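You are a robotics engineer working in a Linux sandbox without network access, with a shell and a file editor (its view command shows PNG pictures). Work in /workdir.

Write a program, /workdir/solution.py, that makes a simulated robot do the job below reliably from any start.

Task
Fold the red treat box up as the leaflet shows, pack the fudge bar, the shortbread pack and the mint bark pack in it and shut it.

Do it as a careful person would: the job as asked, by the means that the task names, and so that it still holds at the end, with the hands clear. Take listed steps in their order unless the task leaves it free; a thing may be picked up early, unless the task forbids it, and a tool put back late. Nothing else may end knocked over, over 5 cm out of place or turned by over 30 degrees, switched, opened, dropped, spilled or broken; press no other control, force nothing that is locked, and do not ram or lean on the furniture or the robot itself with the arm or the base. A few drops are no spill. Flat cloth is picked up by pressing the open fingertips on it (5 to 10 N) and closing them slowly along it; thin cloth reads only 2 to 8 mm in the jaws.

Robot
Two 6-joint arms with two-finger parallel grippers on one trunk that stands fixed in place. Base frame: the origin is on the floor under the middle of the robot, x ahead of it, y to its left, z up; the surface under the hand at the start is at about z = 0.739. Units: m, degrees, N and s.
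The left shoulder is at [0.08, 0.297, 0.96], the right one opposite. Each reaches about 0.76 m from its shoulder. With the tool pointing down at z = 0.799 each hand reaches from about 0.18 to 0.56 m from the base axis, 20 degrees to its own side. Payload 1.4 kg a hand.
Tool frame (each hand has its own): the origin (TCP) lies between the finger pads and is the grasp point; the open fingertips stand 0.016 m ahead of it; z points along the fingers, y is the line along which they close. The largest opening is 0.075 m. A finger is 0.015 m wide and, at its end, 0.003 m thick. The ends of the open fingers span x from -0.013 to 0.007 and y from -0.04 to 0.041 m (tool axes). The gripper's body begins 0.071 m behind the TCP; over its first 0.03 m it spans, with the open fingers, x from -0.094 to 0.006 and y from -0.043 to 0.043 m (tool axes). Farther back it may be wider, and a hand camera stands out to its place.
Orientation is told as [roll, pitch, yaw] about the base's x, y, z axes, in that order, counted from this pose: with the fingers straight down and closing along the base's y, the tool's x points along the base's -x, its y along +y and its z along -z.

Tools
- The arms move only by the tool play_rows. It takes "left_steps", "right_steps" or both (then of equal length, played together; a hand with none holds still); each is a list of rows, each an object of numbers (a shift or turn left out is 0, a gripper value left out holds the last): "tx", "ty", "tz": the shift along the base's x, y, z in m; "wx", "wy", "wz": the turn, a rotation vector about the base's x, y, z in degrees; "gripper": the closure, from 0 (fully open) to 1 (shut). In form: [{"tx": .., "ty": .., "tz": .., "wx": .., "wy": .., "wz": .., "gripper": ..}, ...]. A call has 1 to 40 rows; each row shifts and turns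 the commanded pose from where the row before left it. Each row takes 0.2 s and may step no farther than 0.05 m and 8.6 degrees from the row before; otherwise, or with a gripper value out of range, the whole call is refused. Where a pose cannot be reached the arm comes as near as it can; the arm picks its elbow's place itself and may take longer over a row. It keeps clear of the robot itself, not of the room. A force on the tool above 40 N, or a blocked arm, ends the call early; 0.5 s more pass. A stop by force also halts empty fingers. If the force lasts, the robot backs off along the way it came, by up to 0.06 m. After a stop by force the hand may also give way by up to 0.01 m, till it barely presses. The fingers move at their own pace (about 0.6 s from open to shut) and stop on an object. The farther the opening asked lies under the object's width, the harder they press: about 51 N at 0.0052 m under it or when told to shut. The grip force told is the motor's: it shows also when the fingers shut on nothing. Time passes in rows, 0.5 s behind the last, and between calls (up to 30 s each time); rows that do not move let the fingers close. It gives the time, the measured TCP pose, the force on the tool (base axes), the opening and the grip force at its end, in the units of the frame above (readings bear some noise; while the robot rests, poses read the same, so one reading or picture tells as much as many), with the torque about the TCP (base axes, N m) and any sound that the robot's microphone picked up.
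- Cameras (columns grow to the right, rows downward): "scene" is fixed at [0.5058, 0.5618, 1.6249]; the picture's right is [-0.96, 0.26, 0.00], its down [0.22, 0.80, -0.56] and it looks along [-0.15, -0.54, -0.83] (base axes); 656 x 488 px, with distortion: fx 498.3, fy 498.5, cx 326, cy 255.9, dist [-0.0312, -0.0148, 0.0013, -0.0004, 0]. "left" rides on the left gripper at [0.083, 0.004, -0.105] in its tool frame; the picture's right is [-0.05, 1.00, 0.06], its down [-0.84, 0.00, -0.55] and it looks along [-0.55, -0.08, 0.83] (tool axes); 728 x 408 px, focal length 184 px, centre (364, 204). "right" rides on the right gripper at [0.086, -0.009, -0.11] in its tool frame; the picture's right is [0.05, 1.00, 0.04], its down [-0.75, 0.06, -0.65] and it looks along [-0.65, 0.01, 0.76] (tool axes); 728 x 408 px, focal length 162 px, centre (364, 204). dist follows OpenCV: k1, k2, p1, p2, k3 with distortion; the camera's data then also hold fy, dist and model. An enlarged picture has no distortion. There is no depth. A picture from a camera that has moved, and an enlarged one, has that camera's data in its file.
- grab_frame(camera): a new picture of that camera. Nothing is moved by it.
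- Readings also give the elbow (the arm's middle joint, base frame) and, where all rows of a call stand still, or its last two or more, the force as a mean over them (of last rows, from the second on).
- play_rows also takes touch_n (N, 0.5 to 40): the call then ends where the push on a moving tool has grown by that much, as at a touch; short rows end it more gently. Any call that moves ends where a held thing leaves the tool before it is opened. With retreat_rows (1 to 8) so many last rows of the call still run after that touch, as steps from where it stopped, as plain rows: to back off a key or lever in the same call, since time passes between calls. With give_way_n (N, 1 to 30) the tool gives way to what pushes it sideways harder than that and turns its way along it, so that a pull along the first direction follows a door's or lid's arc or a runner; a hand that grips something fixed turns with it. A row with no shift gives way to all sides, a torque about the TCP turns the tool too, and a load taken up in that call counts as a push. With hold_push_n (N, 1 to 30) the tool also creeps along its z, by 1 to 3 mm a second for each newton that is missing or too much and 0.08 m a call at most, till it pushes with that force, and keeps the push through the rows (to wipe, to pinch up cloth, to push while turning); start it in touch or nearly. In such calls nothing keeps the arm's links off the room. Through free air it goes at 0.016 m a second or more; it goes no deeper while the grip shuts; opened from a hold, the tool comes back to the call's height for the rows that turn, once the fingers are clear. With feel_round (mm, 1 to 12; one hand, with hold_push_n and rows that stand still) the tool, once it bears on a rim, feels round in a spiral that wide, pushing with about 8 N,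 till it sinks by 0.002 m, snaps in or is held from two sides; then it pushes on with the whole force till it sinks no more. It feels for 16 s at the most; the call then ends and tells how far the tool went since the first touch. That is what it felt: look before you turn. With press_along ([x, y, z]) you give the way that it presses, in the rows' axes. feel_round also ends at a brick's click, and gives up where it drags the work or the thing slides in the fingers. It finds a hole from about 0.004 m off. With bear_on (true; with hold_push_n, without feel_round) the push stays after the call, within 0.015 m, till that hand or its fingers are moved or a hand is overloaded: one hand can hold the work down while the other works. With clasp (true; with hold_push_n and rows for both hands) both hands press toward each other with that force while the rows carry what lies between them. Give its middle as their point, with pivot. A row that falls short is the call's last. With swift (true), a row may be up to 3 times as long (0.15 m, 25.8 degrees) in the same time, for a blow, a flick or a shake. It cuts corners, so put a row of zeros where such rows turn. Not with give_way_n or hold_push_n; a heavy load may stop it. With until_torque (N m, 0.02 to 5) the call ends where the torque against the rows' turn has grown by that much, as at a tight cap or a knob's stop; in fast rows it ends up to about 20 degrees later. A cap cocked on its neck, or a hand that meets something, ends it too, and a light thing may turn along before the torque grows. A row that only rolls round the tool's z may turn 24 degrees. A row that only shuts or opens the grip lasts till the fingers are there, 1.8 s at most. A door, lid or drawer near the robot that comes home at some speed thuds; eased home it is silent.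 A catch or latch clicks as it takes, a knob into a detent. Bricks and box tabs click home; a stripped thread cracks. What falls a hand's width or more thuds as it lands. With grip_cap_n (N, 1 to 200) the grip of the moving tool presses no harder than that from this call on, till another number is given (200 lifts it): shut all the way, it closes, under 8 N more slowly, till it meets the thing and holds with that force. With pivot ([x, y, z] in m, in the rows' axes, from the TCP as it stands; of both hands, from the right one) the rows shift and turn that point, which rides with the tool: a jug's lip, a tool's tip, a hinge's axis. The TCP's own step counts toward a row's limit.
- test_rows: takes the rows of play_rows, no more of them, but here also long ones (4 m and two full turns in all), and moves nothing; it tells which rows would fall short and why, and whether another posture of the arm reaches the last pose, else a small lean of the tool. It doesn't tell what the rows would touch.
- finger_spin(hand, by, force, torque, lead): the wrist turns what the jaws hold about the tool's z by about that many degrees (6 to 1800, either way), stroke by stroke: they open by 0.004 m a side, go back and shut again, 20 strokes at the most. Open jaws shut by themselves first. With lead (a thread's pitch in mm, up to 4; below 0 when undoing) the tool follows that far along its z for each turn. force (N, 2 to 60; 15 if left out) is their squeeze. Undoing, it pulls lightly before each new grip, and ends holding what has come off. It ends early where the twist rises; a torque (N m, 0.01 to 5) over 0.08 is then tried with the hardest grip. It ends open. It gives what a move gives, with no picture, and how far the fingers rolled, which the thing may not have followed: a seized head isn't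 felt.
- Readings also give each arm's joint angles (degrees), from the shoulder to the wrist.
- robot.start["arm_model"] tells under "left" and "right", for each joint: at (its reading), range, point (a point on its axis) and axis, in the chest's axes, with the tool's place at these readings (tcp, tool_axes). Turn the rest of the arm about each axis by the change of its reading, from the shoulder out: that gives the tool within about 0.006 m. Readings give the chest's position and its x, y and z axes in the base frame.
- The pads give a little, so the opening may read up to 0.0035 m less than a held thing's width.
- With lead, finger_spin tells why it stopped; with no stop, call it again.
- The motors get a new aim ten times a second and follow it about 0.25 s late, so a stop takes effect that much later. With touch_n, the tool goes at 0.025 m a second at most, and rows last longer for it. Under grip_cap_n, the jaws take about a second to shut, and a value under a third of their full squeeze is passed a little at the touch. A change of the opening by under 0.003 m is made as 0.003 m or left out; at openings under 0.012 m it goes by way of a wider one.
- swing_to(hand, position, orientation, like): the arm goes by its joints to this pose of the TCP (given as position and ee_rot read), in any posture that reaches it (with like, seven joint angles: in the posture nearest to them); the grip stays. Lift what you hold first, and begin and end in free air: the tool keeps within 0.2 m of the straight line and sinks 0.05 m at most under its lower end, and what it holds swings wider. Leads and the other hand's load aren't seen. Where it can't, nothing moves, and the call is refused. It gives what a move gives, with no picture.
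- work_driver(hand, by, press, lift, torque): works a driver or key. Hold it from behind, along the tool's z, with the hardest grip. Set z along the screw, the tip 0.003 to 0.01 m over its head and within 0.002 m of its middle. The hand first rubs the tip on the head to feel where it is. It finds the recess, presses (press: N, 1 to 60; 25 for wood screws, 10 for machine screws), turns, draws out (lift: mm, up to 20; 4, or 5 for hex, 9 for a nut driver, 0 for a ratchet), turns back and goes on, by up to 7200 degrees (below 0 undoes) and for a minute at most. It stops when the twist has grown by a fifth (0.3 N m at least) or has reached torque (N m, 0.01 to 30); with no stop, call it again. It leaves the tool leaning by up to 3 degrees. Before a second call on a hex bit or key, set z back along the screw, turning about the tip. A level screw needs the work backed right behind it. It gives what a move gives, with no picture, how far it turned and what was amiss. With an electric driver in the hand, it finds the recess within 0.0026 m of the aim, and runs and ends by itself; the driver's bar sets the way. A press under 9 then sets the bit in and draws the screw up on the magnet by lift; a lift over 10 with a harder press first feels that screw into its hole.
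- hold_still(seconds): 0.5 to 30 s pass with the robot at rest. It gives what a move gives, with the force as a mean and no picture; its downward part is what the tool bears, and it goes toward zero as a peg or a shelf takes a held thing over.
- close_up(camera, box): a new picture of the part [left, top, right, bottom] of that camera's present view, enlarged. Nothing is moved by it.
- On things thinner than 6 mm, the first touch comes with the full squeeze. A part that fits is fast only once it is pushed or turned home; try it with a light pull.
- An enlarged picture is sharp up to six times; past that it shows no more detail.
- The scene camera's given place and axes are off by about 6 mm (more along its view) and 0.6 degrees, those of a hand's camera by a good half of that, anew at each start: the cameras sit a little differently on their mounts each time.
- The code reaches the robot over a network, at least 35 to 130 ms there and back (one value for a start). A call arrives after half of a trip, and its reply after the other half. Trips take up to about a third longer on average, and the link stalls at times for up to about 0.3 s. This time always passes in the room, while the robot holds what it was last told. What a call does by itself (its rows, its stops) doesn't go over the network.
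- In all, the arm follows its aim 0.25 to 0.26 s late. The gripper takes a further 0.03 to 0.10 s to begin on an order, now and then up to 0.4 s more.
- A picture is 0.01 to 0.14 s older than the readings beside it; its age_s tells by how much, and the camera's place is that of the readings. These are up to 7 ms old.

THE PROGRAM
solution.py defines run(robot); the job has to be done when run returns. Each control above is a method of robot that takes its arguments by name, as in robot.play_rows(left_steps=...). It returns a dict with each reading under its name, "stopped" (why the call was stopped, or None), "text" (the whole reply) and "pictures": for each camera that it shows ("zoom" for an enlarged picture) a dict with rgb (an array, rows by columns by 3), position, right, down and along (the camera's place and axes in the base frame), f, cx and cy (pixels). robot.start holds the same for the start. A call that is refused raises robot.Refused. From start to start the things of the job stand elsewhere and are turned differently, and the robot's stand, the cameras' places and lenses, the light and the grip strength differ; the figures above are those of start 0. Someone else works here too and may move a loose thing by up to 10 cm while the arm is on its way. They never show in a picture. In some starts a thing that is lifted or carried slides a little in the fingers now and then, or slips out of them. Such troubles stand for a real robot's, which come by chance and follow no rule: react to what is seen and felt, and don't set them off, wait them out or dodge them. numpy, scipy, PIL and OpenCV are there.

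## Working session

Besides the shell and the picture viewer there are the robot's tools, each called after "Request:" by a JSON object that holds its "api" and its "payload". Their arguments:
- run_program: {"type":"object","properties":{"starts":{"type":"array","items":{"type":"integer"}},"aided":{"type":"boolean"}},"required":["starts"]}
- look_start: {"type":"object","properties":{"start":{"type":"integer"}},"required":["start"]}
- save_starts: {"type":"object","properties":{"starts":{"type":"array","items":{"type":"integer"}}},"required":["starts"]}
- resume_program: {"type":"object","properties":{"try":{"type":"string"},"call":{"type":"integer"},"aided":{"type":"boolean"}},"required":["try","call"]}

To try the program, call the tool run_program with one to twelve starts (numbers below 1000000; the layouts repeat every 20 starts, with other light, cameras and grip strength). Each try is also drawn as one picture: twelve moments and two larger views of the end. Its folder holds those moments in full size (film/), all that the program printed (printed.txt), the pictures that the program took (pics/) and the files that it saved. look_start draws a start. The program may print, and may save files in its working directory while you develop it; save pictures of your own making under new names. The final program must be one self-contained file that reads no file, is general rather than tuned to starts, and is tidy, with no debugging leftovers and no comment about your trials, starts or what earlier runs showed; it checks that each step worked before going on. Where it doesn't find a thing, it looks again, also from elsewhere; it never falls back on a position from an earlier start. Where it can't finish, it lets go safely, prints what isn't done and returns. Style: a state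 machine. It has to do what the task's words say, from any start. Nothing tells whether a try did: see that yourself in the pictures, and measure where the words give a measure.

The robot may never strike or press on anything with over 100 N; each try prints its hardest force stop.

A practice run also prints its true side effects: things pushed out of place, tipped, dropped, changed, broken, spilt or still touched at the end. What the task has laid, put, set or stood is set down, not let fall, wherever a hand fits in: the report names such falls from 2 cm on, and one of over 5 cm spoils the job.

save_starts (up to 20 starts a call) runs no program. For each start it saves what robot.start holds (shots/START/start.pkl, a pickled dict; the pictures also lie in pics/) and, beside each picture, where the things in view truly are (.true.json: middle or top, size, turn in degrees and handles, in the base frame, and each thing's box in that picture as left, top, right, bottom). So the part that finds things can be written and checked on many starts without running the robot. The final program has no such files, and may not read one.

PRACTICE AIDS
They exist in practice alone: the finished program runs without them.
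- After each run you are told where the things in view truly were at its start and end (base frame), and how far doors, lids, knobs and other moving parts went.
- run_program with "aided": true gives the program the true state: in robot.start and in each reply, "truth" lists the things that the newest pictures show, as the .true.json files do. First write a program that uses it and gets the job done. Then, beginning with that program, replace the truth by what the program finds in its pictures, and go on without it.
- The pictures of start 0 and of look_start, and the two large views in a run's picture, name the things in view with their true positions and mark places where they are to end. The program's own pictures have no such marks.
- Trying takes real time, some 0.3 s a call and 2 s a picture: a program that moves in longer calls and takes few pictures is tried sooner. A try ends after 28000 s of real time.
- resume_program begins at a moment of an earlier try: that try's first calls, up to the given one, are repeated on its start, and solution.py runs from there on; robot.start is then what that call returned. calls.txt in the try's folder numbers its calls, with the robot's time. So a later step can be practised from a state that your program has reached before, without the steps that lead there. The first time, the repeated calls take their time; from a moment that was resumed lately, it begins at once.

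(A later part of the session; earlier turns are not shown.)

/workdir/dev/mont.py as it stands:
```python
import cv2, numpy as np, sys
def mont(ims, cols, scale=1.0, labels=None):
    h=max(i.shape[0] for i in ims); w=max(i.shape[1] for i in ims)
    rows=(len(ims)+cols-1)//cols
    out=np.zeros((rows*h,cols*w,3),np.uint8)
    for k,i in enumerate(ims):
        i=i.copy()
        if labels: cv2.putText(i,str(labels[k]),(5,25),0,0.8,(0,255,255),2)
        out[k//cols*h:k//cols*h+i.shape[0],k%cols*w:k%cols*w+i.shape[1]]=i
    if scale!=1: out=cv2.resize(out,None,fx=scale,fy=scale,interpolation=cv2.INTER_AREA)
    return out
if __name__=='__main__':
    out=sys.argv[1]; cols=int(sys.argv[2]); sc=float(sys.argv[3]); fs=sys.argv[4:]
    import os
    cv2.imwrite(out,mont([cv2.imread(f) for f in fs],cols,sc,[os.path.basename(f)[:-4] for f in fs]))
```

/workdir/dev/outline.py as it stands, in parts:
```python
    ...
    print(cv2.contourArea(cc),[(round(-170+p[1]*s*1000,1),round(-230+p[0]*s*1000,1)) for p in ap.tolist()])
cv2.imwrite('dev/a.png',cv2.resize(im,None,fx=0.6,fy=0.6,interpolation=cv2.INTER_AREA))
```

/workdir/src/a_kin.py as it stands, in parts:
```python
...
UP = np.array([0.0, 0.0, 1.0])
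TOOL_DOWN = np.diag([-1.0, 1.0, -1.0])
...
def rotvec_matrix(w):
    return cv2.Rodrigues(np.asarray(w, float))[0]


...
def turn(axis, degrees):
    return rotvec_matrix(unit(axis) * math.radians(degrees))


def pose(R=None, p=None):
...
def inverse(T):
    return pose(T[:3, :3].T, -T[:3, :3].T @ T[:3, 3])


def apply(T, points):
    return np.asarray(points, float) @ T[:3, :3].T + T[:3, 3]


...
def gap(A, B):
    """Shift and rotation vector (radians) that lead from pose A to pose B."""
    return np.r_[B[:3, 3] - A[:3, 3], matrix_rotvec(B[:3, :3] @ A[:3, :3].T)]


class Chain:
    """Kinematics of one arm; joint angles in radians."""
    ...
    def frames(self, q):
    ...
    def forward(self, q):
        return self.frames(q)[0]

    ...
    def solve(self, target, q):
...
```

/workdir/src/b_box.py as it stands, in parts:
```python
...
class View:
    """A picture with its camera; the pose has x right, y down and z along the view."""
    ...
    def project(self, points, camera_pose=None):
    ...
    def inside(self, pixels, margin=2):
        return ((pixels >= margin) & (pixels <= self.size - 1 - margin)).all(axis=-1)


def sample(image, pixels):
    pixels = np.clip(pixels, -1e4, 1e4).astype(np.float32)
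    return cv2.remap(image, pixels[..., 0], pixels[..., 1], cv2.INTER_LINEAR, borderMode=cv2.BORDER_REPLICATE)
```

Request:
{"api": "run_program", "payload": {"starts": [1,11,12,18], "aided": true}}

```text
start 1: the program ran to its end; ended at 166 s after 102 calls; force stops 0; side effects: none; picture: runs/006_start1/film.png
truly, at the start (base frame, m): red treat box middle [0.365, 0.037, 0.74], turned -179.0 degrees; fudge bar middle [0.206, 0.441, 0.749], turned -117.0 degrees; red treat box inside top [0.365, 0.035, 0.742], turned -179.0 degrees; shortbread pack middle [0.525, 0.138, 0.748], turned -92.0 degrees; mint bark pack middle [0.586, -0.322, 0.748], turned 9.0 degrees; red treat box wall top middle [0.363, 0.181, 0.74], turned to -0.0 degrees (shut 90.0, open 0.0); red treat box front wall middle [0.363, 0.153, 0.74], turned to -0.0 degrees (shut 90.0, open 0.0); red treat box inner wall middle [0.362, 0.208, 0.74], turned to 0.0 degrees (shut 90.0, open 0.0); red treat box right front ear middle [0.252, 0.153, 0.74], turned to -0.0 degrees (shut 90.0, open 0.0); red treat box left front ear middle [0.474, 0.156, 0.74], turned to -0.0 degrees (shut 90.0, open 0.0); red treat box right back ear middle [0.255, -0.081, 0.74], turned to 0.0 degrees (shut 90.0, open 0.0); red treat box right side middle [0.253, 0.035, 0.74], turned to 0.0 degrees (shut 90.0, open 0.0); red treat box back wall middle [0.366, -0.08, 0.74], turned to -0.0 degrees (shut 90.0, open 0.0); red treat box left side middle [0.476, 0.038, 0.74], turned to 0.0 degrees (shut 90.0, open 0.0); red treat box right lid wing middle [0.267, -0.195, 0.74], turned to 0.0 degrees (shut 90.0, open 0.0); red treat box lid middle [0.368, -0.191, 0.74], turned to 0.0 degrees (shut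 90.0, open 0.0)
truly, at the end (base frame, m): red treat box middle [0.365, 0.037, 0.74], turned -179.0 degrees; fudge bar middle [0.206, 0.441, 0.749], turned -117.0 degrees; red treat box inside top [0.365, 0.035, 0.742], turned -179.0 degrees; shortbread pack middle [0.525, 0.138, 0.748], turned -92.0 degrees; mint bark pack middle [0.586, -0.322, 0.748], turned 9.0 degrees; red treat box lid middle [0.368, -0.191, 0.74], turned to 0.0 degrees (shut 90.0, open 0.0); red treat box right lid wing middle [0.267, -0.195, 0.74], turned to 0.0 degrees (shut 90.0, open 0.0); red treat box back wall middle [0.366, -0.08, 0.74], turned to -0.0 degrees (shut 90.0, open 0.0); red treat box lid flap middle [0.369, -0.297, 0.74], turned to 0.0 degrees (shut 90.0, open 0.0); red treat box left lid wing middle [0.469, -0.192, 0.74], turned to 0.0 degrees (shut 90.0, open 0.0); red treat box right back ear middle [0.255, -0.081, 0.74], turned to 0.0 degrees (shut 90.0, open 0.0); red treat box left back ear middle [0.477, -0.077, 0.74], turned to 0.0 degrees (shut 90.0, open 0.0); red treat box right side middle [0.253, 0.035, 0.74], turned to 0.0 degrees (shut 90.0, open 0.0); red treat box left side middle [0.476, 0.038, 0.74], turned to 0.0 degrees (shut 90.0, open 0.0); red treat box inner wall middle [0.362, 0.208, 0.74], turned to 0.0 degrees (shut 90.0, open 0.0); red treat box front wall middle [0.363, 0.153, 0.74], turned to -0.0 degrees (shut 90.0, open 0.0)
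truly, parts that move: red treat box wall top turns from 90 (shut) to 0 (open) degrees: -0 at the start, -0 to -0 on the way, -0 at the end; red treat box front wall turns from 90 (shut) to 0 (open) degrees: -0 at the start, -0 to -0 on the way, -0 at the end; red treat box inner wall turns from 90 (shut) to 0 (open) degrees: 0 at the start, 0 to 0 on the way, 0 at the end; red treat box right front ear turns from 90 (shut) to 0 (open) degrees: -0 at the start, -0 to -0 on the way, -0 at the end; red treat box left front ear turns from 90 (shut) to 0 (open) degrees: -0 at the start, -0 to -0 on the way, -0 at the end; red treat box right back ear turns from 90 (shut) to 0 (open) degrees: 0 at the start, 0 to 0 on the way, 0 at the end; red treat box right side turns from 90 (shut) to 0 (open) degrees: 0 at the start, 0 to 0 on the way, 0 at the end; red treat box back wall turns from 90 (shut) to 0 (open) degrees: -0 at the start, -0 to -0 on the way, -0 at the end

start 11: the program ran to its end; ended at 162 s after 102 calls; force stops 0; side effects: none; picture: runs/006_start11/film.png
truly, at the start (base frame, m): red treat box middle [0.322, 0.017, 0.734], turned -12.0 degrees; fudge bar middle [0.635, 0.124, 0.743], turned -117.0 degrees; red treat box inside top [0.322, 0.019, 0.736], turned -12.0 degrees; shortbread pack middle [0.256, -0.316, 0.742], turned 33.0 degrees; mint bark pack middle [0.521, 0.318, 0.742], turned -44.0 degrees; red treat box lid middle [0.371, 0.239, 0.734], turned to 0.0 degrees (shut 90.0, open 0.0); red treat box back wall middle [0.347, 0.131, 0.734], turned to -0.0 degrees (shut 90.0, open 0.0); red treat box left lid wing middle [0.273, 0.264, 0.734], turned to 0.0 degrees (shut 90.0, open 0.0); red treat box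 left back ear middle [0.239, 0.154, 0.734], turned to 0.0 degrees (shut 90.0, open 0.0); red treat box right lid wing middle [0.47, 0.221, 0.734], turned to 0.0 degrees (shut 90.0, open 0.0); red treat box lid flap middle [0.394, 0.343, 0.734], turned to 0.0 degrees (shut 90.0, open 0.0); red treat box right back ear middle [0.455, 0.106, 0.734], turned to 0.0 degrees (shut 90.0, open 0.0); red treat box front wall middle [0.297, -0.096, 0.734], turned to -0.0 degrees (shut 90.0, open 0.0); red treat box wall top middle [0.291, -0.124, 0.734], turned to -0.0 degrees (shut 90.0, open 0.0); red treat box inner wall middle [0.285, -0.15, 0.734], turned to 0.0 degrees (shut 90.0, open 0.0); red treat box left front ear middle [0.188, -0.074, 0.734], turned to -0.0 degrees (shut 90.0, open 0.0)
truly, at the end (base frame, m): red treat box middle [0.322, 0.017, 0.734], turned -12.0 degrees; fudge bar middle [0.635, 0.124, 0.743], turned -117.0 degrees; shortbread pack middle [0.256, -0.316, 0.742], turned 33.0 degrees; mint bark pack middle [0.521, 0.318, 0.742], turned -44.0 degrees; red treat box right front ear middle [0.405, -0.121, 0.734], turned to -0.0 degrees (shut 90.0, open 0.0); red treat box inner wall middle [0.285, -0.15, 0.734], turned to 0.0 degrees (shut 90.0, open 0.0); red treat box wall top middle [0.291, -0.124, 0.734], turned to -0.0 degrees (shut 90.0, open 0.0); red treat box front wall middle [0.297, -0.096, 0.734], turned to -0.0 degrees (shut 90.0, open 0.0); red treat box right side middle [0.431, -0.007, 0.734], turned to 0.0 degrees (shut 90.0, open 0.0); red treat box left front ear middle [0.188, -0.074, 0.734], turned to -0.0 degrees (shut 90.0, open 0.0); red treat box left side middle [0.213, 0.041, 0.734], turned to -0.0 degrees (shut 90.0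, open 0.0); red treat box right back ear middle [0.455, 0.106, 0.734], turned to 0.0 degrees (shut 90.0, open 0.0); red treat box back wall middle [0.347, 0.131, 0.734], turned to -0.0 degrees (shut 90.0, open 0.0); red treat box left lid wing middle [0.273, 0.264, 0.734], turned to 0.0 degrees (shut 90.0, open 0.0); red treat box lid flap middle [0.394, 0.343, 0.734], turned to 0.0 degrees (shut 90.0, open 0.0); red treat box lid middle [0.371, 0.239, 0.734], turned to 0.0 degrees (shut 90.0, open 0.0)
truly, parts that move: red treat box lid turns from 90 (shut) to 0 (open) degrees: 0 at the start, 0 to 0 on the way, 0 at the end; red treat box back wall turns from 90 (shut) to 0 (open) degrees: -0 at the start, -0 to -0 on the way, -0 at the end; red treat box left lid wing turns from 90 (shut) to 0 (open) degrees: 0 at the start, 0 to 0 on the way, 0 at the end; red treat box left back ear turns from 90 (shut) to 0 (open) degrees: 0 at the start, 0 to 0 on the way, 0 at the end; red treat box right lid wing turns from 90 (shut) to 0 (open) degrees: 0 at the start, 0 to 0 on the way, 0 at the end; red treat box lid flap turns from 90 (shut) to 0 (open) degrees: 0 at the start, 0 to 0 on the way, 0 at the end; red treat box right back ear turns from 90 (shut) to 0 (open) degrees: 0 at the start, 0 to 0 on the way, 0 at the end; red treat box front wall turns from 90 (shut) to 0 (open) degrees: -0 at the start, -0 to -0 on the way, -0 at the end

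start 12: the program ran to its end; ended at 173 s after 102 calls; force stops 0; side effects: none; picture: runs/006_start12/film.png
truly, at the start (base frame, m): red treat box middle [0.407, -0.047, 0.744], turned 14.0 degrees; fudge bar middle [0.301, 0.35, 0.753], turned 14.0 degrees; red treat box inside top [0.407, -0.046, 0.746], turned 14.0 degrees; shortbread pack middle [0.28, -0.368, 0.752], turned -159.0 degrees; mint bark pack middle [0.422, 0.462, 0.752], turned -40.0 degrees; red treat box lid middle [0.353, 0.173, 0.744], turned to 0.0 degrees (shut 90.0, open 0.0); green cup middle [0.24, -0.594, 0.825], turned -90.0 degrees; red treat box lid flap middle [0.328, 0.277, 0.744], turned to 0.0 degrees (shut 90.0, open 0.0); red treat box left lid wing middle [0.254, 0.152, 0.744], turned to 0.0 degrees (shut 90.0, open 0.0); red treat box right lid wing middle [0.451, 0.201, 0.744], turned to 0.0 degrees (shut 90.0, open 0.0); red treat box back wall middle [0.379, 0.066, 0.744], turned to -0.0 degrees (shut 90.0, open 0.0); red treat box left back ear middle [0.272, 0.039, 0.744], turned to 0.0 degrees (shut 90.0, open 0.0); red treat box right back ear middle [0.487, 0.091, 0.744], turned to 0.0 degrees (shut 90.0, open 0.0); red treat box inner wall middle [0.448, -0.214, 0.744], turned to 0.0 degrees (shut 90.0, open 0.0); red treat box left front ear middle [0.327, -0.188, 0.744], turned to -0.0 degrees (shut 90.0, open 0.0); red treat box left side middle [0.299, -0.074, 0.744], turned to 0.0 degrees (shut 90.0, open 0.0)
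truly, at the end (base frame, m): red treat box middle [0.407, -0.047, 0.744], turned 14.0 degrees; fudge bar middle [0.301, 0.35, 0.753], turned 14.0 degrees; red treat box inside top [0.407, -0.046, 0.746], turned 14.0 degrees; shortbread pack middle [0.28, -0.368, 0.752], turned -159.0 degrees; mint bark pack middle [0.422, 0.462, 0.752], turned -40.0 degrees; red treat box front wall middle [0.435, -0.16, 0.744], turned to -0.0 degrees (shut 90.0, open 0.0); red treat box left side middle [0.299, -0.074, 0.744], turned to 0.0 degrees (shut 90.0, open 0.0); red treat box wall top middle [0.441, -0.187, 0.744], turned to -0.0 degrees (shut 90.0, open 0.0); red treat box left front ear middle [0.327, -0.188, 0.744], turned to -0.0 degrees (shut 90.0, open 0.0); red treat box inner wall middle [0.448, -0.214, 0.744], turned to 0.0 degrees (shut 90.0, open 0.0); red treat box right side middle [0.515, -0.021, 0.744], turned to 0.0 degrees (shut 90.0, open 0.0); red treat box right front ear middle [0.543, -0.135, 0.744], turned to -0.0 degrees (shut 90.0, open 0.0); red treat box back wall middle [0.379, 0.066, 0.744], turned to -0.0 degrees (shut 90.0, open 0.0); red treat box left back ear middle [0.272, 0.039, 0.744], turned to 0.0 degrees (shut 90.0, open 0.0); red treat box lid flap middle [0.328, 0.277, 0.744], turned to 0.0 degrees (shut 90.0, open 0.0); red treat box right back ear middle [0.487, 0.091, 0.744], turned to 0.0 degrees (shut 90.0, open 0.0)
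truly, parts that move: red treat box lid turns from 90 (shut) to 0 (open) degrees: 0 at the start, 0 to 0 on the way, 0 at the end; red treat box lid flap turns from 90 (shut) to 0 (open) degrees: 0 at the start, 0 to 0 on the way, 0 at the end; red treat box left lid wing turns from 90 (shut) to 0 (open) degrees: 0 at the start, 0 to 0 on the way, 0 at the end; red treat box right lid wing turns from 90 (shut) to 0 (open) degrees: 0 at the start, 0 to 0 on the way, 0 at the end; red treat box back wall turns from 90 (shut) to 0 (open) degrees: -0 at the start, -0 to -0 on the way, -0 at the end; red treat box left back ear turns from 90 (shut) to 0 (open) degrees: 0 at the start, 0 to 0 on the way, 0 at the end; red treat box right back ear turns from 90 (shut) to 0 (open) degrees: 0 at the start, 0 to 0 on the way, 0 at the end; red treat box inner wall turns from 90 (shut) to 0 (open) degrees: 0 at the start, 0 to 0 on the way, 0 at the end

start 18: the program ran to its end; ended at 148 s after 102 calls; force stops 0; side effects: none; picture: runs/006_start18/film.png
truly, at the start (base frame, m): red treat box middle [0.415, 0.021, 0.738], turned -177.0 degrees; fudge bar middle [0.545, 0.34, 0.748], turned -110.0 degrees; red treat box inside top [0.415, 0.019, 0.74], turned -177.0 degrees; shortbread pack middle [0.361, -0.53, 0.747], turned -149.0 degrees; mint bark pack middle [0.357, 0.264, 0.747], turned -6.0 degrees; red treat box inner wall middle [0.407, 0.192, 0.738], turned to 0.0 degrees (shut 90.0, open 0.0); red treat box wall top middle [0.408, 0.165, 0.738], turned to -0.0 degrees (shut 90.0, open 0.0); red treat box right front ear middle [0.299, 0.133, 0.738], turned to -0.0 degrees (shut 90.0, open 0.0); red treat box front wall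 middle [0.409, 0.137, 0.738], turned to -0.0 degrees (shut 90.0, open 0.0); red treat box right back ear middle [0.309, -0.1, 0.738], turned to 0.0 degrees (shut 90.0, open 0.0); red treat box right lid wing middle [0.324, -0.214, 0.738], turned to 0.0 degrees (shut 90.0, open 0.0); red treat box back wall middle [0.42, -0.095, 0.738], turned to -0.0 degrees (shut 90.0, open 0.0); red treat box right side middle [0.304, 0.016, 0.738], turned to 0.0 degrees (shut 90.0, open 0.0); red treat box left front ear middle [0.52, 0.143, 0.738], turned to -0.0 degrees (shut 90.0, open 0.0); red treat box lid middle [0.425, -0.206, 0.738], turned to 0.0 degrees (shut 90.0, open 0.0); red treat box left side middle [0.526, 0.026, 0.738], turned to 0.0 degrees (shut 90.0, open 0.0)
truly, at the end (base frame, m): red treat box middle [0.399, 0.07, 0.738], turned 175.0 degrees; fudge bar middle [0.545, 0.34, 0.748], turned -110.0 degrees; red treat box inside top [0.399, 0.068, 0.74], turned 175.0 degrees; shortbread pack middle [0.361, -0.53, 0.747], turned -149.0 degrees; mint bark pack middle [0.354, 0.292, 0.747], turned -4.0 degrees; red treat box right lid wing middle [0.279, -0.151, 0.738], turned to 0.1 degrees (shut 90.0, open 0.0); red treat box lid flap middle [0.371, -0.263, 0.738], turned to 0.1 degrees (shut 90.0, open 0.0); red treat box left side middle [0.51, 0.061, 0.738], turned to 0.0 degrees (shut 90.0, open 0.0); red treat box front wall middle [0.409, 0.186, 0.738], turned to 0.0 degrees (shut 90.0, open 0.0); red treat box right side middle [0.288, 0.079, 0.738], turned to 0.0 degrees (shut 90.0, open 0.0); red treat box back wall middle [0.389, -0.046, 0.738], turned to -0.0 degrees (shut 90.0, open 0.0); red treat box wall top middle [0.411, 0.214, 0.738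], turned to -0.0 degrees (shut 90.0, open 0.0); red treat box lid middle [0.38, -0.157, 0.738], turned to 0.0 degrees (shut 90.0, open 0.0); red treat box left front ear middle [0.519, 0.178, 0.738], turned to 0.0 degrees (shut 90.0, open 0.0); red treat box right front ear middle [0.298, 0.196, 0.738], turned to 0.0 degrees (shut 90.0, open 0.0); red treat box left back ear middle [0.5, -0.055, 0.738], turned to 0.0 degrees (shut 90.0, open 0.0)
truly, parts that move: red treat box inner wall turns from 90 (shut) to 0 (open) degrees: 0 at the start, 0 to 0 on the way, 0 at the end; red treat box wall top turns from 90 (shut) to 0 (open) degrees: -0 at the start, -0 to -0 on the way, -0 at the end; red treat box right front ear turns from 90 (shut) to 0 (open) degrees: -0 at the start, -0 to -0 on the way, 0 at the end; red treat box front wall turns from 90 (shut) to 0 (open) degrees: -0 at the start, -0 to -0 on the way, 0 at the end; red treat box right back ear turns from 90 (shut) to 0 (open) degrees: 0 at the start, 0 to 0 on the way, 0 at the end; red treat box right lid wing turns from 90 (shut) to 0 (open) degrees: 0 at the start, 0 to 0.1 on the way, 0.1 at the end; red treat box back wall turns from 90 (shut) to 0 (open) degrees: -0 at the start, -0 to -0 on the way, -0 at the end; red treat box right side turns from 90 (shut) to 0 (open) degrees: 0 at the start, 0 to 0 on the way, 0 at the end
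```

```bash
cd /workdir; cat > dev/L.py <<'E'
import sys,glob,pickle,json
sys.path.insert(0,'/workdir/dev')
from mont import mont
for f in sorted(glob.glob('/workdir/src/*.py')): exec(compile(open(f).read(),f,'exec'))
np.set_printoptions(precision=2, suppress=True, linewidth=200)
POSES=pickle.load(open('/workdir/dev/poses.pkl','rb'))
def true_box(k):
    c,a=POSES[k%20]; return pose(turn(UP,np.degrees(a)),c)
E
cat > dev/cal1.py <<'E'
from L import *
from scipy.optimize import least_squares
def redness(rgb):
    f=cv2.GaussianBlur(rgb.astype(np.float32),(0,0),0.7)+6
    return np.log(f[...,0]/f[...,1])
def fit(view,B):
    red=redness(view.rgb); f=view.rgb.astype(np.float32); lin=f[...,0]-f[...,1]
    T=view.pose.copy()
    ctr=view.project(apply(B,np.array([[u,v,0] for u in np.arange(-.06,.061,.02) for v in np.arange(-.15,.3,.02)])))
    ctr=ctr[view.inside(ctr)]
    lev=np.percentile(sample(red,ctr[None])[0],70)
    m=np.clip((red/lev-0.45)/0.3,0,1)
    for rng_ in (30,20,12,8,5,3,3,3):
        N=RIM_NORMAL@B[:3,:3].T
        P=apply(B,RIM_POINT+[0,0,0.0015])
        px=view.project(P,T); tn=view.project(P+np.cross(UP,N)*0.001,T)-px
        n=np.stack([tn[:,1],-tn[:,0]],1); n/=np.linalg.norm(n,axis=1,keepdims=True)+1e-9
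        n*=np.sign(((view.project(P+N*0.001,T)-px)*n).sum(1))[:,None]
        s=np.arange(-rng_-4,rng_+4.01,0.5)
        L=px[:,None]+n[:,None]*s[None,:,None]
        prof=sample(m,L)
        k=np.r_[np.ones(8),0,-np.ones(8)]/8
        sc=cv2.filter2D(prof,-1,k[None].astype(np.float32))[:,8:-8]*(1-0.3*np.abs(s[8:-8])/rng_)
        i=sc.argmax(1); ok=(sc.max(1)>0.5)&view.inside(px+n*s[8:-8][i][:,None],5)
        pl=sample(lin,L); g=np.maximum(pl[:,:-1]-pl[:,1:],0)**2; sm=(s[1:]+s[:-1])/2
        g=g*(np.abs(sm[None]-s[8:-8][i][:,None])<2.6)
        d=(g*sm).sum(1)/(g.sum(1)+1e-6)
        tgt=px+n*d[:,None]
        def mk(x): return pose(rotvec_matrix(x[3:])@T[:3,:3],T[:3,3]+x[:3])
        def res(x):
            X=mk(x)
            return np.r_[((view.project(P[ok],X)-tgt[ok])*n[ok]).sum(1),gap(view.pose,X)/([.01]*3+[.08]*3)*rng_/8]
        r=least_squares(res,np.zeros(6),loss='cauchy',f_scale=rng_/8,x_scale=0.01)
        T=mk(r.x)
    e=r.fun[:-6]
    cov=np.linalg.inv(r.jac.T@r.jac)*0.3**2
    return T,(np.abs(e)<0.7).sum(),np.median(np.abs(e)),np.sqrt(np.diag(cov)),(P[ok][np.abs(e)<1],tgt[ok][np.abs(e)<1],n[ok][np.abs(e)<1])
if __name__=='__main__':
  for k in (1,11,12,18):
    start,data,last=pickle.load(open(f'runs/006_start{k}/log.pkl','rb'))
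    B=true_box(k); out=[];ims=[]
    for h,X,r,pic in data:
        v=View(pic)
        try: T,n,e,sd,obs=fit(v,B)
        except Exception as ex: print('fail'); continue
        out.append((h,X,r,v.told,T,n,e,sd,obs,pic))
        im=v.rgb[...,::-1].copy()
        for X_,col in ((v.told,(255,255,0)),(T,(0,255,0))):
            for p in v.project(apply(B,RIM_POINT+[0,0,.0015]),X_):
                if v.inside(p): cv2.circle(im,(int(p[0]+.5),int(p[1]+.5)),1,col,-1)
        ims.append(im)
    print(k,[o[5] for o in out].__repr__().replace('np.int64','').replace('(','').replace(')',''),np.median([o[6] for o in out]),np.median([o[7] for o in out],0)*1000)
    pickle.dump((start,out),open(f'dev/cal{k}.pkl','wb'))
    if k==1: cv2.imwrite('dev/a.png',mont(ims[::8],2,0.9))
E
python3 dev/cal1.py
```

```text
1 [263, 245, 266, 105, 239, 14, 211, 298, 218, 121, 131, 190, 197, 164, 132, 184, 245, 182, 136, 174, 180, 164, 270, 158, 174, 269, 191, 230, 161, 144, 213, 300, 196, 24, 196, 221, 198, 226, 103, 189, 127, 197, 138, 237, 230, 168, 205, 158] 0.10245415206180852 [0.26 0.22 0.19 0.53 1.03 0.45]
11 [298, 266, 104, 150, 266, 277, 274, 234, 175, 229, 168, 88, 166, 274, 188, 142, 178, 295, 183, 180, 200, 263, 190, 188, 186, 185, 210, 186, 223, 191, 258, 111, 260, 241, 228, 207, 250, 303, 132, 242, 147, 233, 146, 235, 184, 106, 113, 67] 0.12781018478567874 [0.24 0.22 0.19 0.56 1.09 0.47]
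12 [292, 243, 301, 167, 37, 240, 334, 250, 158, 216, 179, 225, 205, 132, 175, 257, 196, 190, 264, 265, 197, 286, 192, 242, 299, 180, 187, 330, 220, 281, 255, 166, 168, 168, 135, 210, 151, 232, 169, 315, 235, 132, 192, 219, 292, 319, 198, 333] 0.09309131612451356 [0.24 0.22 0.21 0.53 0.99 0.41]
fail
18 [266, 265, 292, 183, 319, 303, 303, 228, 149, 226, 200, 212, 198, 158, 206, 272, 214, 226, 183, 190, 245, 212, 270, 283, 161, 171, 252, 186, 253, 152, 133, 190, 192, 72, 134, 133, 106, 119, 45, 24, 167, 38, 208, 200, 210, 146, 144] 0.10157992607027962 [0.27 0.24 0.18 0.59 1.08 0.58]
```

View /workdir/dev/a.png

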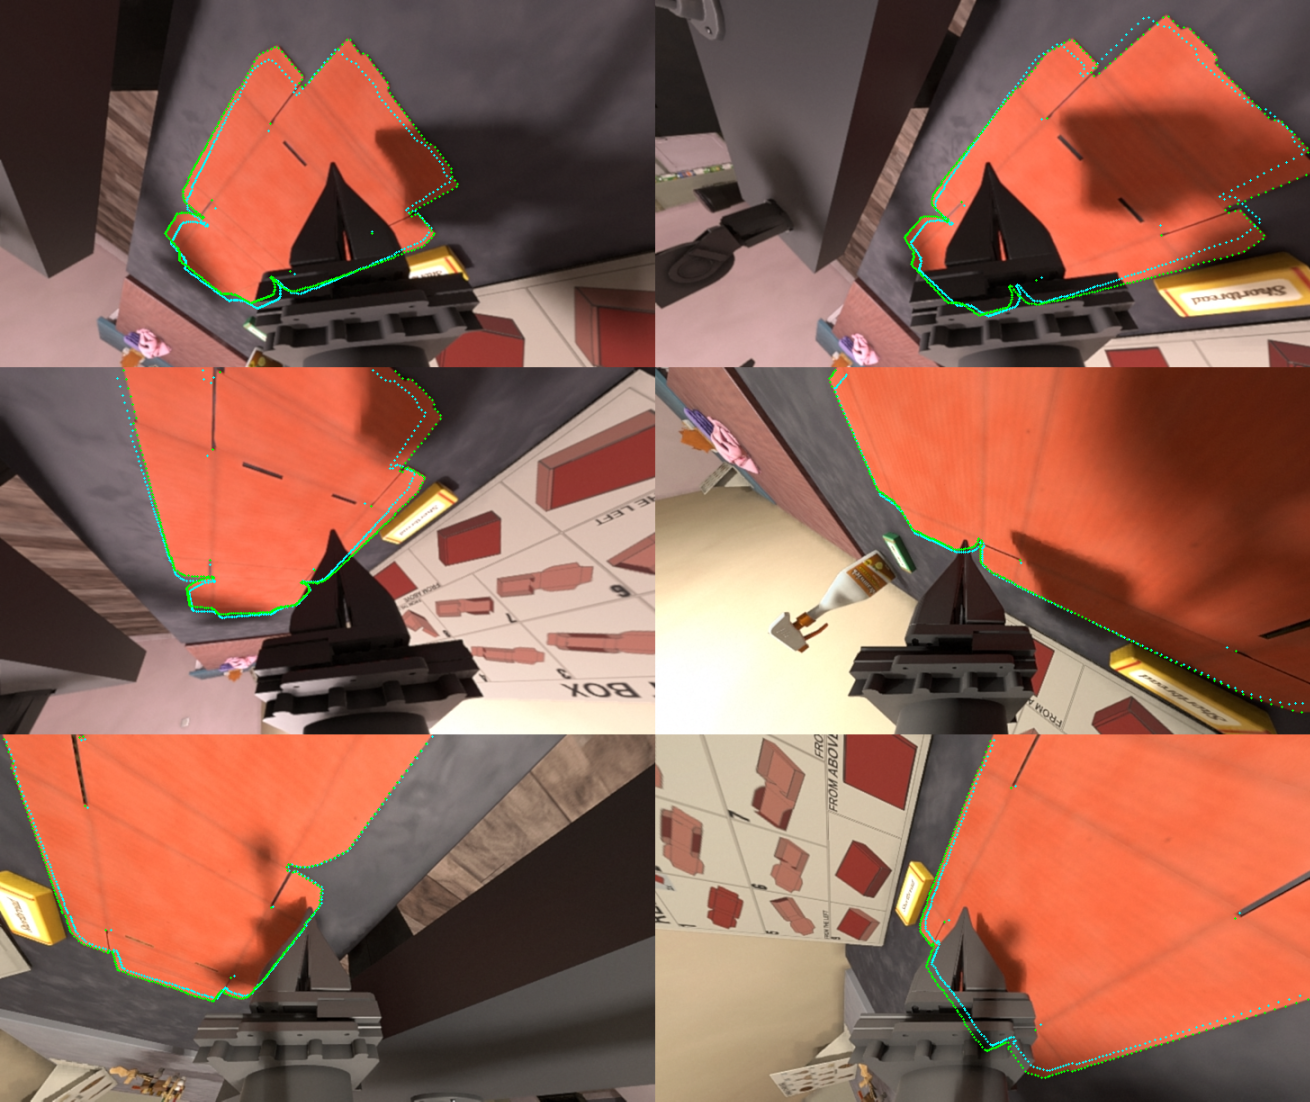

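```bash
cd /workdir; cat > dev/cal2.py <<'E'
from L import *
from scipy.optimize import least_squares
def read_pose(r,s):
    return pose(Rotation.from_euler('xyz',r[s+'_ee_rot'],degrees=True).as_matrix()@TOOL_DOWN, r[s+'_position'])
def read_q(r,s): return np.radians(r[s+'_joint angles'])[Chain.JOINTS]
def grav(ch,q):
    T,P,A=ch.frames(q)
    com=[(1,(P[1]+P[2])/2,1.47),(2,(P[2]+P[3])/2,0.98),(3,0.3*P[3]+0.7*P[4],0.47),(4,P[5],0.40),(5,apply(T,[-0.04,0,-0.075]),0.6)]
    return np.array([sum(np.cross(c-P[j],[0,0,-9.81*m])@A[j] for l,c,m in com if l>=j) for j in range(6)])
def load(k,h):
    start,out=pickle.load(open(f'dev/cal{k}.pkl','rb'))
    ch=Chain(start['arm_model'][h],pose(None,[0,0,0.96]))
    O=[o for o in out if o[0]==h and o[5]>120 and o[6]<0.2 and o[7][:3].max()<0.0012]
    D=[]
    for o in O:
        M=read_pose(o[2],h); q=ch.solve(M,read_q(o[2],h))[0]; qc=ch.solve(o[1],q)[0]
        D.append(dict(M=M,q=q,qc=qc,told=o[3],true=o[4],g=grav(ch,q),r=o[2],pic=o[9]))
    return ch,D
if __name__=='__main__':
 for k in (1,11,12,18):
  for h in ('left','right'):
    ch,D=load(k,h)
    print('==',k,h,len(D))
    for model in ('none','off','off+g','off+g+gain','off+g+sg','off+g+dq'):
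        def res(x,full=False):
            E=[]
            for d in D:
                dq=x[:6]*(model!='none')+('+g' in model)*x[12:18]*d['g']
                if 'gain' in model: dq=dq+x[18:24]*(d['q']-np.radians([40,30,80,60,90,0]))
                if 'sg' in model: dq=dq+x[18:24]*np.tanh(d['g']/0.1)
                if 'dq' in model: dq=dq+x[18:24]*(d['qc']-d['q'])*30
                mount=inverse(d['M'])@d['told']
                T=ch.forward(d['q']+dq)
                Tt=d['true']@inverse(mount@pose(rotvec_matrix(x[9:12]),x[6:9])) if model!='none' else d['true']@inverse(mount)
                E.append(gap(T,Tt))
            E=np.array(E)
            if full: return E
            return np.r_[(E/([.0005]*3+[.002]*3)).ravel(),x[:6]/0.05,x[6:9]/0.004,x[9:12]/0.007,x[12:]/0.03]
        r=least_squares(res,np.zeros(24),x_scale=0.01,loss='soft_l1',f_scale=2)
        E=res(r.x,True); s=1.48*np.median(np.abs(E),0)
        x=r.x
        print(f'{model:11s}',s[:3]*1000,np.degrees(s[3:]),*([np.degrees(x[:6]),x[6:9]*1000,np.degrees(x[9:12]),np.degrees(x[12:18])] if model=='off+g' else [np.degrees(x[18:])] if len(model)>5 else []))
E
python3 dev/cal2.py
```

```text
== 1 left 20
none        [ 2.95  3.97 11.85] [1.37 2.14 3.02]
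off         [1.09 2.58 1.29] [0.19 0.25 0.23]
off+g       [0.82 1.9  1.3 ] [0.2  0.15 0.21] [-1.02 -0.02  0.16 -0.11 -1.23  1.52] [-1.78 -0.14  6.74] [-0.16 -0.36 -0.27] [ 0.    0.05 -0.02  0.72  0.42 -0.22]
off+g+gain  [0.69 1.4  1.35] [0.18 0.14 0.36] [-0.58  0.4  -0.16 -0.29 -0.77 -0.07]
off+g+sg    [0.75 2.09 1.38] [0.16 0.14 0.22] [ 0.   -0.01  0.04  0.08  0.22 -0.25]
off+g+dq    [0.92 1.34 1.38] [0.13 0.17 0.3 ] [-1.13 -0.09 -0.23 -0.07 -0.06 -0.22]
== 1 right 22
none        [5.99 3.27 4.24] [1.57 0.58 0.42]
off         [1.28 1.29 0.98] [0.26 0.17 0.38]
off+g       [1.21 1.03 0.92] [0.22 0.19 0.39] [ 0.03  0.32 -0.54  0.23  0.91 -0.26] [3.29 1.36 4.06] [-0.04  0.01 -0.19] [-0.    0.    0.03  0.55  0.65 -0.58]
off+g+gain  [0.68 0.79 0.75] [0.27 0.17 0.32] [-0.29 -0.69  0.2   0.03 -0.31 -0.11]
off+g+sg    [0.87 1.09 0.94] [0.19 0.22 0.38] [-0.    0.08 -0.14  0.14  0.04 -0.33]
off+g+dq    [0.97 0.71 0.86] [0.15 0.16 0.22] [-0.04 -0.02 -0.01 -0.02  0.02  0.01]
== 11 left 22
none        [13.97  8.21 20.3 ] [4.08 0.98 1.91]
off         [3.17 3.63 1.17] [0.14 0.32 0.18]
off+g       [2.22 2.67 0.77] [0.34 0.21 0.19] [ 0.63  0.91 -2.03  1.26  2.78 -0.98] [-1.36 -1.87 17.62] [ 0.11 -0.01  0.07] [ 0.   -0.04  0.2   0.61 -0.34 -0.26]
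off+g+gain  [0.71 1.31 0.82] [0.29 0.16 0.34] [-1.1   0.09  0.39  0.62 -0.77  0.07]
off+g+sg    [1.99 2.35 0.75] [0.37 0.17 0.19] [ 0.    0.24 -0.52  0.05  0.39 -0.09]
off+g+dq    [2.14 2.73 0.78] [0.26 0.22 0.19] [-0.86 -0.24 -0.24 -0.16  0.14 -0.13]
== 11 right 20
none        [4.88 1.56 4.24] [1.53 0.54 1.38]
off         [1.25 1.23 1.04] [0.19 0.24 0.26]
off+g       [1.06 1.22 0.78] [0.16 0.15 0.24] [-0.2   0.18 -0.12 -0.01  0.8   0.63] [1.14 1.77 4.19] [ 0.   -0.24 -0.18] [ 0.   -0.    0.04  0.55  0.34 -0.3 ]
off+g+gain  [0.88 0.88 1.05] [0.14 0.18 0.25] [-0.77 -0.9  -0.06 -0.03 -1.76  0.01]
off+g+sg    [1.02 1.14 0.83] [0.17 0.16 0.21] [-0.    0.04 -0.03  0.21  0.09 -0.28]
off+g+dq    [1.11 1.35 0.97] [0.18 0.2  0.23] [-0.04 -0.01 -0.   -0.01 -0.01  0.  ]
== 12 left 22
none        [5.74 5.68 2.42] [4.17 2.62 1.82]
off         [1.41 1.76 0.85] [0.23 0.44 0.23]
off+g       [1.38 2.37 0.83] [0.27 0.32 0.22] [ 1.28  0.24 -0.33 -0.2   3.67 -0.8 ] [-6.34  0.47  1.02] [ 0.04 -0.45 -0.06] [-0.    0.   -0.02  0.74  0.25  1.73]
off+g+gain  [0.74 0.83 0.69] [0.29 0.3  0.27] [-0.9  -0.45  0.18 -0.04 -0.83 -0.14]
off+g+sg    [1.14 2.1  0.73] [0.2  0.27 0.2 ] [ 0.    0.07 -0.07  0.03  0.49  1.19]
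off+g+dq    [1.74 1.63 0.64] [0.2  0.27 0.2 ] [-0.95 -0.15 -0.2  -0.38 -0.32 -0.62]
== 12 right 24
none        [3.56 4.16 7.44] [0.63 1.85 0.88]
off         [0.68 1.43 0.93] [0.31 0.39 0.32]
off+g       [1.   1.21 1.28] [0.34 0.31 0.3 ] [ 0.44 -0.47  0.95 -1.12  1.21  0.94] [ 0.18  1.7  -7.6 ] [-0.02  0.05  0.06] [ 0.    0.03 -0.08  0.65  0.05  0.65]
off+g+gain  [0.84 1.15 1.25] [0.35 0.26 0.27] [-0.13 -0.48 -0.36 -1.28 -0.47 -0.09]
off+g+sg    [0.96 1.36 1.26] [0.33 0.26 0.28] [-0.   -0.17  0.21  0.21  0.18  0.59]
off+g+dq    [0.81 1.38 0.83] [0.33 0.19 0.17] [-0.6  -0.15 -0.04 -0.24 -0.19 -0.44]
== 18 left 24
none        [ 5.54 11.02 12.07] [1.36 3.54 0.52]
off         [0.98 2.67 1.19] [0.33 0.25 0.25]
off+g       [1.12 2.76 1.39] [0.23 0.17 0.27] [-1.07  1.55 -2.1   2.15 -0.84 -1.02] [3.68 2.   5.49] [ 0.54 -0.01 -0.17] [-0.   -0.04  0.17  0.57  1.04  0.37]
off+g+gain  [1.15 1.65 1.07] [0.19 0.2  0.36] [-0.71  1.03  0.62  0.07  1.39 -0.05]
off+g+sg    [1.04 3.17 1.21] [0.23 0.14 0.27] [-0.    0.39 -0.55  0.19  0.45  0.41]
off+g+dq    [1.48 2.45 1.05] [0.28 0.19 0.2 ] [-0.39 -0.07 -0.17 -0.22 -0.29 -0.25]
== 18 right 16
none        [ 8.9  14.16  6.  ] [0.93 3.19 2.93]
off         [ 5.05 13.49  2.13] [0.43 0.18 0.63]
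off+g       [ 8.38 16.21  1.44] [0.23 0.51 0.8 ] [ 0.18 -5.92  6.67 -3.07  1.04 -2.65] [ -0.16 -11.79  -5.2 ] [-0.32 -0.09 -0.02] [ -0.     0.36  -0.97   1.03   0.61 -26.47]
off+g+gain  [ 4.64 12.22  2.24] [0.28 0.24 1.58] [-3.19 -0.87  2.8   4.11 -2.47 -0.26]
off+g+sg    [ 5.95 14.52  1.88] [0.24 0.42 0.9 ] [-0.   -1.59  1.66  0.37  0.6  -7.64]
off+g+dq    [ 9.3  12.49  2.58] [0.41 0.43 1.6 ] [ 0.05 -0.02 -0.02 -0.05 -0.   -0.05]
```

```bash
cd /workdir; cat > dev/cal3.py <<'E'
from cal2 import *
for k in (1,11,12,18):
  for h in ('left','right'):
    if (k,h)==(18,'right'): continue
    ch,D=load(k,h)
    print('==',k,h,len(D))
    for model in ('b','b+g','b+g+rot','b+g+gain','b+g+sg','b+g+dq'):
        def res(x,full=False):
            E=[]
            for d in D:
                dq=x[:6]+('+g' in model)*x[12:18]*d['g']
                if 'gain' in model: dq=dq+x[18:24]*(d['q']-np.radians([40,30,80,60,90,0]))
                if 'sg' in model: dq=dq+x[18:24]*np.tanh(d['g']/0.05)
                if 'dq' in model: dq=dq+x[18:24]*(d['qc']-d['q'])*57
                mount=inverse(d['M'])@d['told']
                T=pose(rotvec_matrix(x[18:21]*('rot' in model)),x[24:27])@ch.forward(d['q']+dq)
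                Tt=d['true']@inverse(mount@pose(rotvec_matrix(x[9:12]),x[6:9]))
                E.append(gap(T,Tt))
            E=np.array(E)
            if full: return E
            return np.r_[(E/([.0005]*3+[.002]*3)).ravel(),x[:6]/0.05,x[6:9]/0.004,x[9:12]/0.007,x[12:]/0.03]
        r=least_squares(res,np.zeros(27),x_scale=0.01,loss='soft_l1',f_scale=2)
        E=res(r.x,True); s=1.48*np.median(np.abs(E),0)
        x=r.x
        print(f'{model:9s}',s[:3]*1000,np.degrees(s[3:]),*([np.degrees(x[:6]),x[6:9]*1000,np.degrees(x[9:12]),np.degrees(x[12:18]),x[24:]*1000] if model=='b+g' else [np.degrees(x[18:24])] if len(model)>5 else []))
E
python3 dev/cal3.py | sed 's/  */ /g'
```

```text
== 1 left 20
b [0.83 2.15 1.78] [0.22 0.2 0.33]
b+g [0.56 1.4 1.16] [0.21 0.19 0.3 ] [-0.67 -1.27 1.36 -0.23 -1.2 1.84] [-1.82 0.01 6.56] [-0.14 -0.38 -0.28] [ 0. 0.11 -0.09 0.77 0.46 -0.14] [ 4.19 -0.15 -1.5 ]
b+g+rot [0.61 1.27 0.5 ] [0.08 0.1 0.21] [-0.07 -1.41 -0.13 0. -0. -0. ]
b+g+gain [0.52 0.81 1.08] [0.23 0.17 0.35] [-0.52 0.28 -0.32 -0.19 -0.81 -0.07]
b+g+sg [0.49 1.57 1.1 ] [0.22 0.17 0.32] [-0. -0.32 0.38 0.1 0.19 -0.12]
b+g+dq [0.68 0.72 1.13] [0.21 0.18 0.3 ] [-0.54 -0.05 -0.11 -0.03 -0.07 -0.1 ]
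== 1 right 22
b [1.11 0.95 0.83] [0.23 0.18 0.38]
b+g [0.81 0.7 1.06] [0.13 0.15 0.39] [-0. -0.52 0.15 0.1 0.9 -0.3 ] [3.55 1.9 3.54] [-0.1 -0.01 -0.19] [0. 0.04 0.04 0.54 0.83 0.04] [ 2.12 2.1 -1.22]
b+g+rot [0.6 0.78 0.52] [0.18 0.15 0.3 ] [-0.3 -0.41 0.1 0. -0. -0. ]
b+g+gain [0.79 0.9 0.71] [0.18 0.17 0.27] [-0.03 -1.08 -0.25 -0.62 -0.01 -0.13]
b+g+sg [0.58 0.92 1.02] [0.11 0.14 0.39] [ 0. -0.16 0.05 0.12 0.06 0.07]
b+g+dq [0.65 0.66 0.74] [0.19 0.17 0.22] [-0.02 -0.01 -0. -0. 0.01 0. ]
== 11 left 22
b [1.35 1.08 0.92] [0.19 0.3 0.17]
b+g [0.71 0.93 1.17] [0.26 0.19 0.16] [ 0.65 -1.18 0.36 0.5 2.79 -0.95] [-0.98 -0.5 15.49] [ 0.09 -0.05 0.06] [0. 0.05 0.16 0.47 0.34 0.38] [ 7.7 -5.21 -1.98]
b+g+rot [0.7 0.7 0.49] [0.13 0.16 0.13] [-0.26 -1.22 -0.48 0. -0. -0. ]
b+g+gain [0.74 0.65 0.74] [0.29 0.21 0.14] [-0.34 -0.23 -0.6 -0. -0.4 -0.01]
b+g+sg [0.78 0.91 1.06] [0.25 0.21 0.17] [ 0. -0.31 0.1 0.02 0.21 0.16]
b+g+dq [0.32 0.46 0.7 ] [0.19 0.22 0.16] [-0.39 -0.19 -0.15 -0.1 0. -0.1 ]
== 11 right 20
b [0.77 0.84 0.74] [0.18 0.26 0.23]
b+g [0.91 1.23 0.93] [0.19 0.18 0.25] [-0.19 -0.38 0.9 -0.76 0.72 0.64] [1.45 2.41 3.57] [-0.07 -0.24 -0.23] [ 0. 0.01 0.12 0.42 0.81 -0.19] [3.51 3.29 1.22]
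b+g+rot [0.89 0.87 0.5 ] [0.13 0.14 0.14] [-0.04 -0.91 0.19 0. 0. 0. ]
b+g+gain [0.77 0.76 0.89] [0.18 0.15 0.25] [-0.36 -0.91 -0.46 -0.08 -1.95 0.01]
b+g+sg [0.87 1.25 0.9 ] [0.19 0.16 0.21] [ 0. -0.13 0.24 0.12 0.1 -0.09]
b+g+dq [0.96 1.12 0.92] [0.16 0.15 0.23] [-0.01 0. 0.01 -0. -0.01 0. ]
== 12 left 22
b [0.98 1.24 1.19] [0.26 0.36 0.16]
b+g [0.77 1.06 0.81] [0.23 0.23 0.18] [ 0.9 -1.33 1.49 -0.91 3.65 -1.09] [-6.09 0.85 -0.12] [ 0.05 -0.51 -0.03] [ 0. 0.06 -0.02 0.66 0.84 1.52] [ 3.83 -6.29 -0.71]
b+g+rot [0.74 0.72 0.46] [0.11 0.16 0.24] [-0.33 -1.45 -0.53 0. -0. 0. ]
b+g+gain [0.6 0.61 0.92] [0.24 0.21 0.2 ] [-0.19 0.29 -0.53 -0.67 -1.02 -0.16]
b+g+sg [0.7 1.13 0.91] [0.23 0.24 0.2 ] [-0. -0.31 0.35 0.02 0.26 0.49]
b+g+dq [0.74 0.6 0.83] [0.23 0.22 0.15] [-0.34 -0.15 -0.18 -0.18 -0.05 -0.28]
== 12 right 24
b [0.75 1.12 1.04] [0.22 0.33 0.33]
b+g [0.71 1.5 1.18] [0.31 0.24 0.33] [ 0.18 0.17 0.63 -1.54 1.24 0.73] [ 0.14 1.17 -6.8 ] [-0. 0.08 0.08] [-0. -0.01 0.01 0.6 0.25 0.44] [-1.67 1.3 3.14]
b+g+rot [0.45 1.02 0.53] [0.2 0.2 0.21] [-0.12 -1.13 0.25 0. 0. -0. ]
b+g+gain [0.74 1.21 1.28] [0.29 0.23 0.27] [-0.24 -0.32 -0.24 -1.01 -1.19 -0.08]
b+g+sg [0.86 1.24 1.29] [0.32 0.26 0.32] [ 0. -0.08 0.15 0.21 0.05 0.26]
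b+g+dq [0.6 1.29 0.91] [0.21 0.18 0.19] [-0.32 -0.09 -0.02 -0.13 -0.12 -0.22]
== 18 left 24
b [0.92 1.28 1.2 ] [0.27 0.35 0.23]
b+g [0.95 1.35 1.1 ] [0.17 0.23 0.3 ] [-0.41 -0.08 0.33 1.17 -0.72 -0.38] [3.04 2.19 4.16] [ 0.45 -0.06 -0.13] [0. 0.01 0.12 0.53 1.16 1.94] [ 9.45 0.27 -0.2 ]
b+g+rot [0.92 1.08 0.52] [0.11 0.14 0.19] [ 0.38 -0.71 -0.11 -0. -0. -0. ]
b+g+gain [0.65 0.94 1.01] [0.16 0.21 0.29] [-0.33 0.26 -0.4 -0.41 0.2 -0.11]
b+g+sg [0.82 1.26 1.02] [0.08 0.19 0.28] [ 0. -0.04 0.08 0.21 0.24 0.64]
b+g+dq [0.51 0.97 0.74] [0.13 0.2 0.29] [-0.31 -0.11 -0.17 -0.14 -0.16 -0.16]
```

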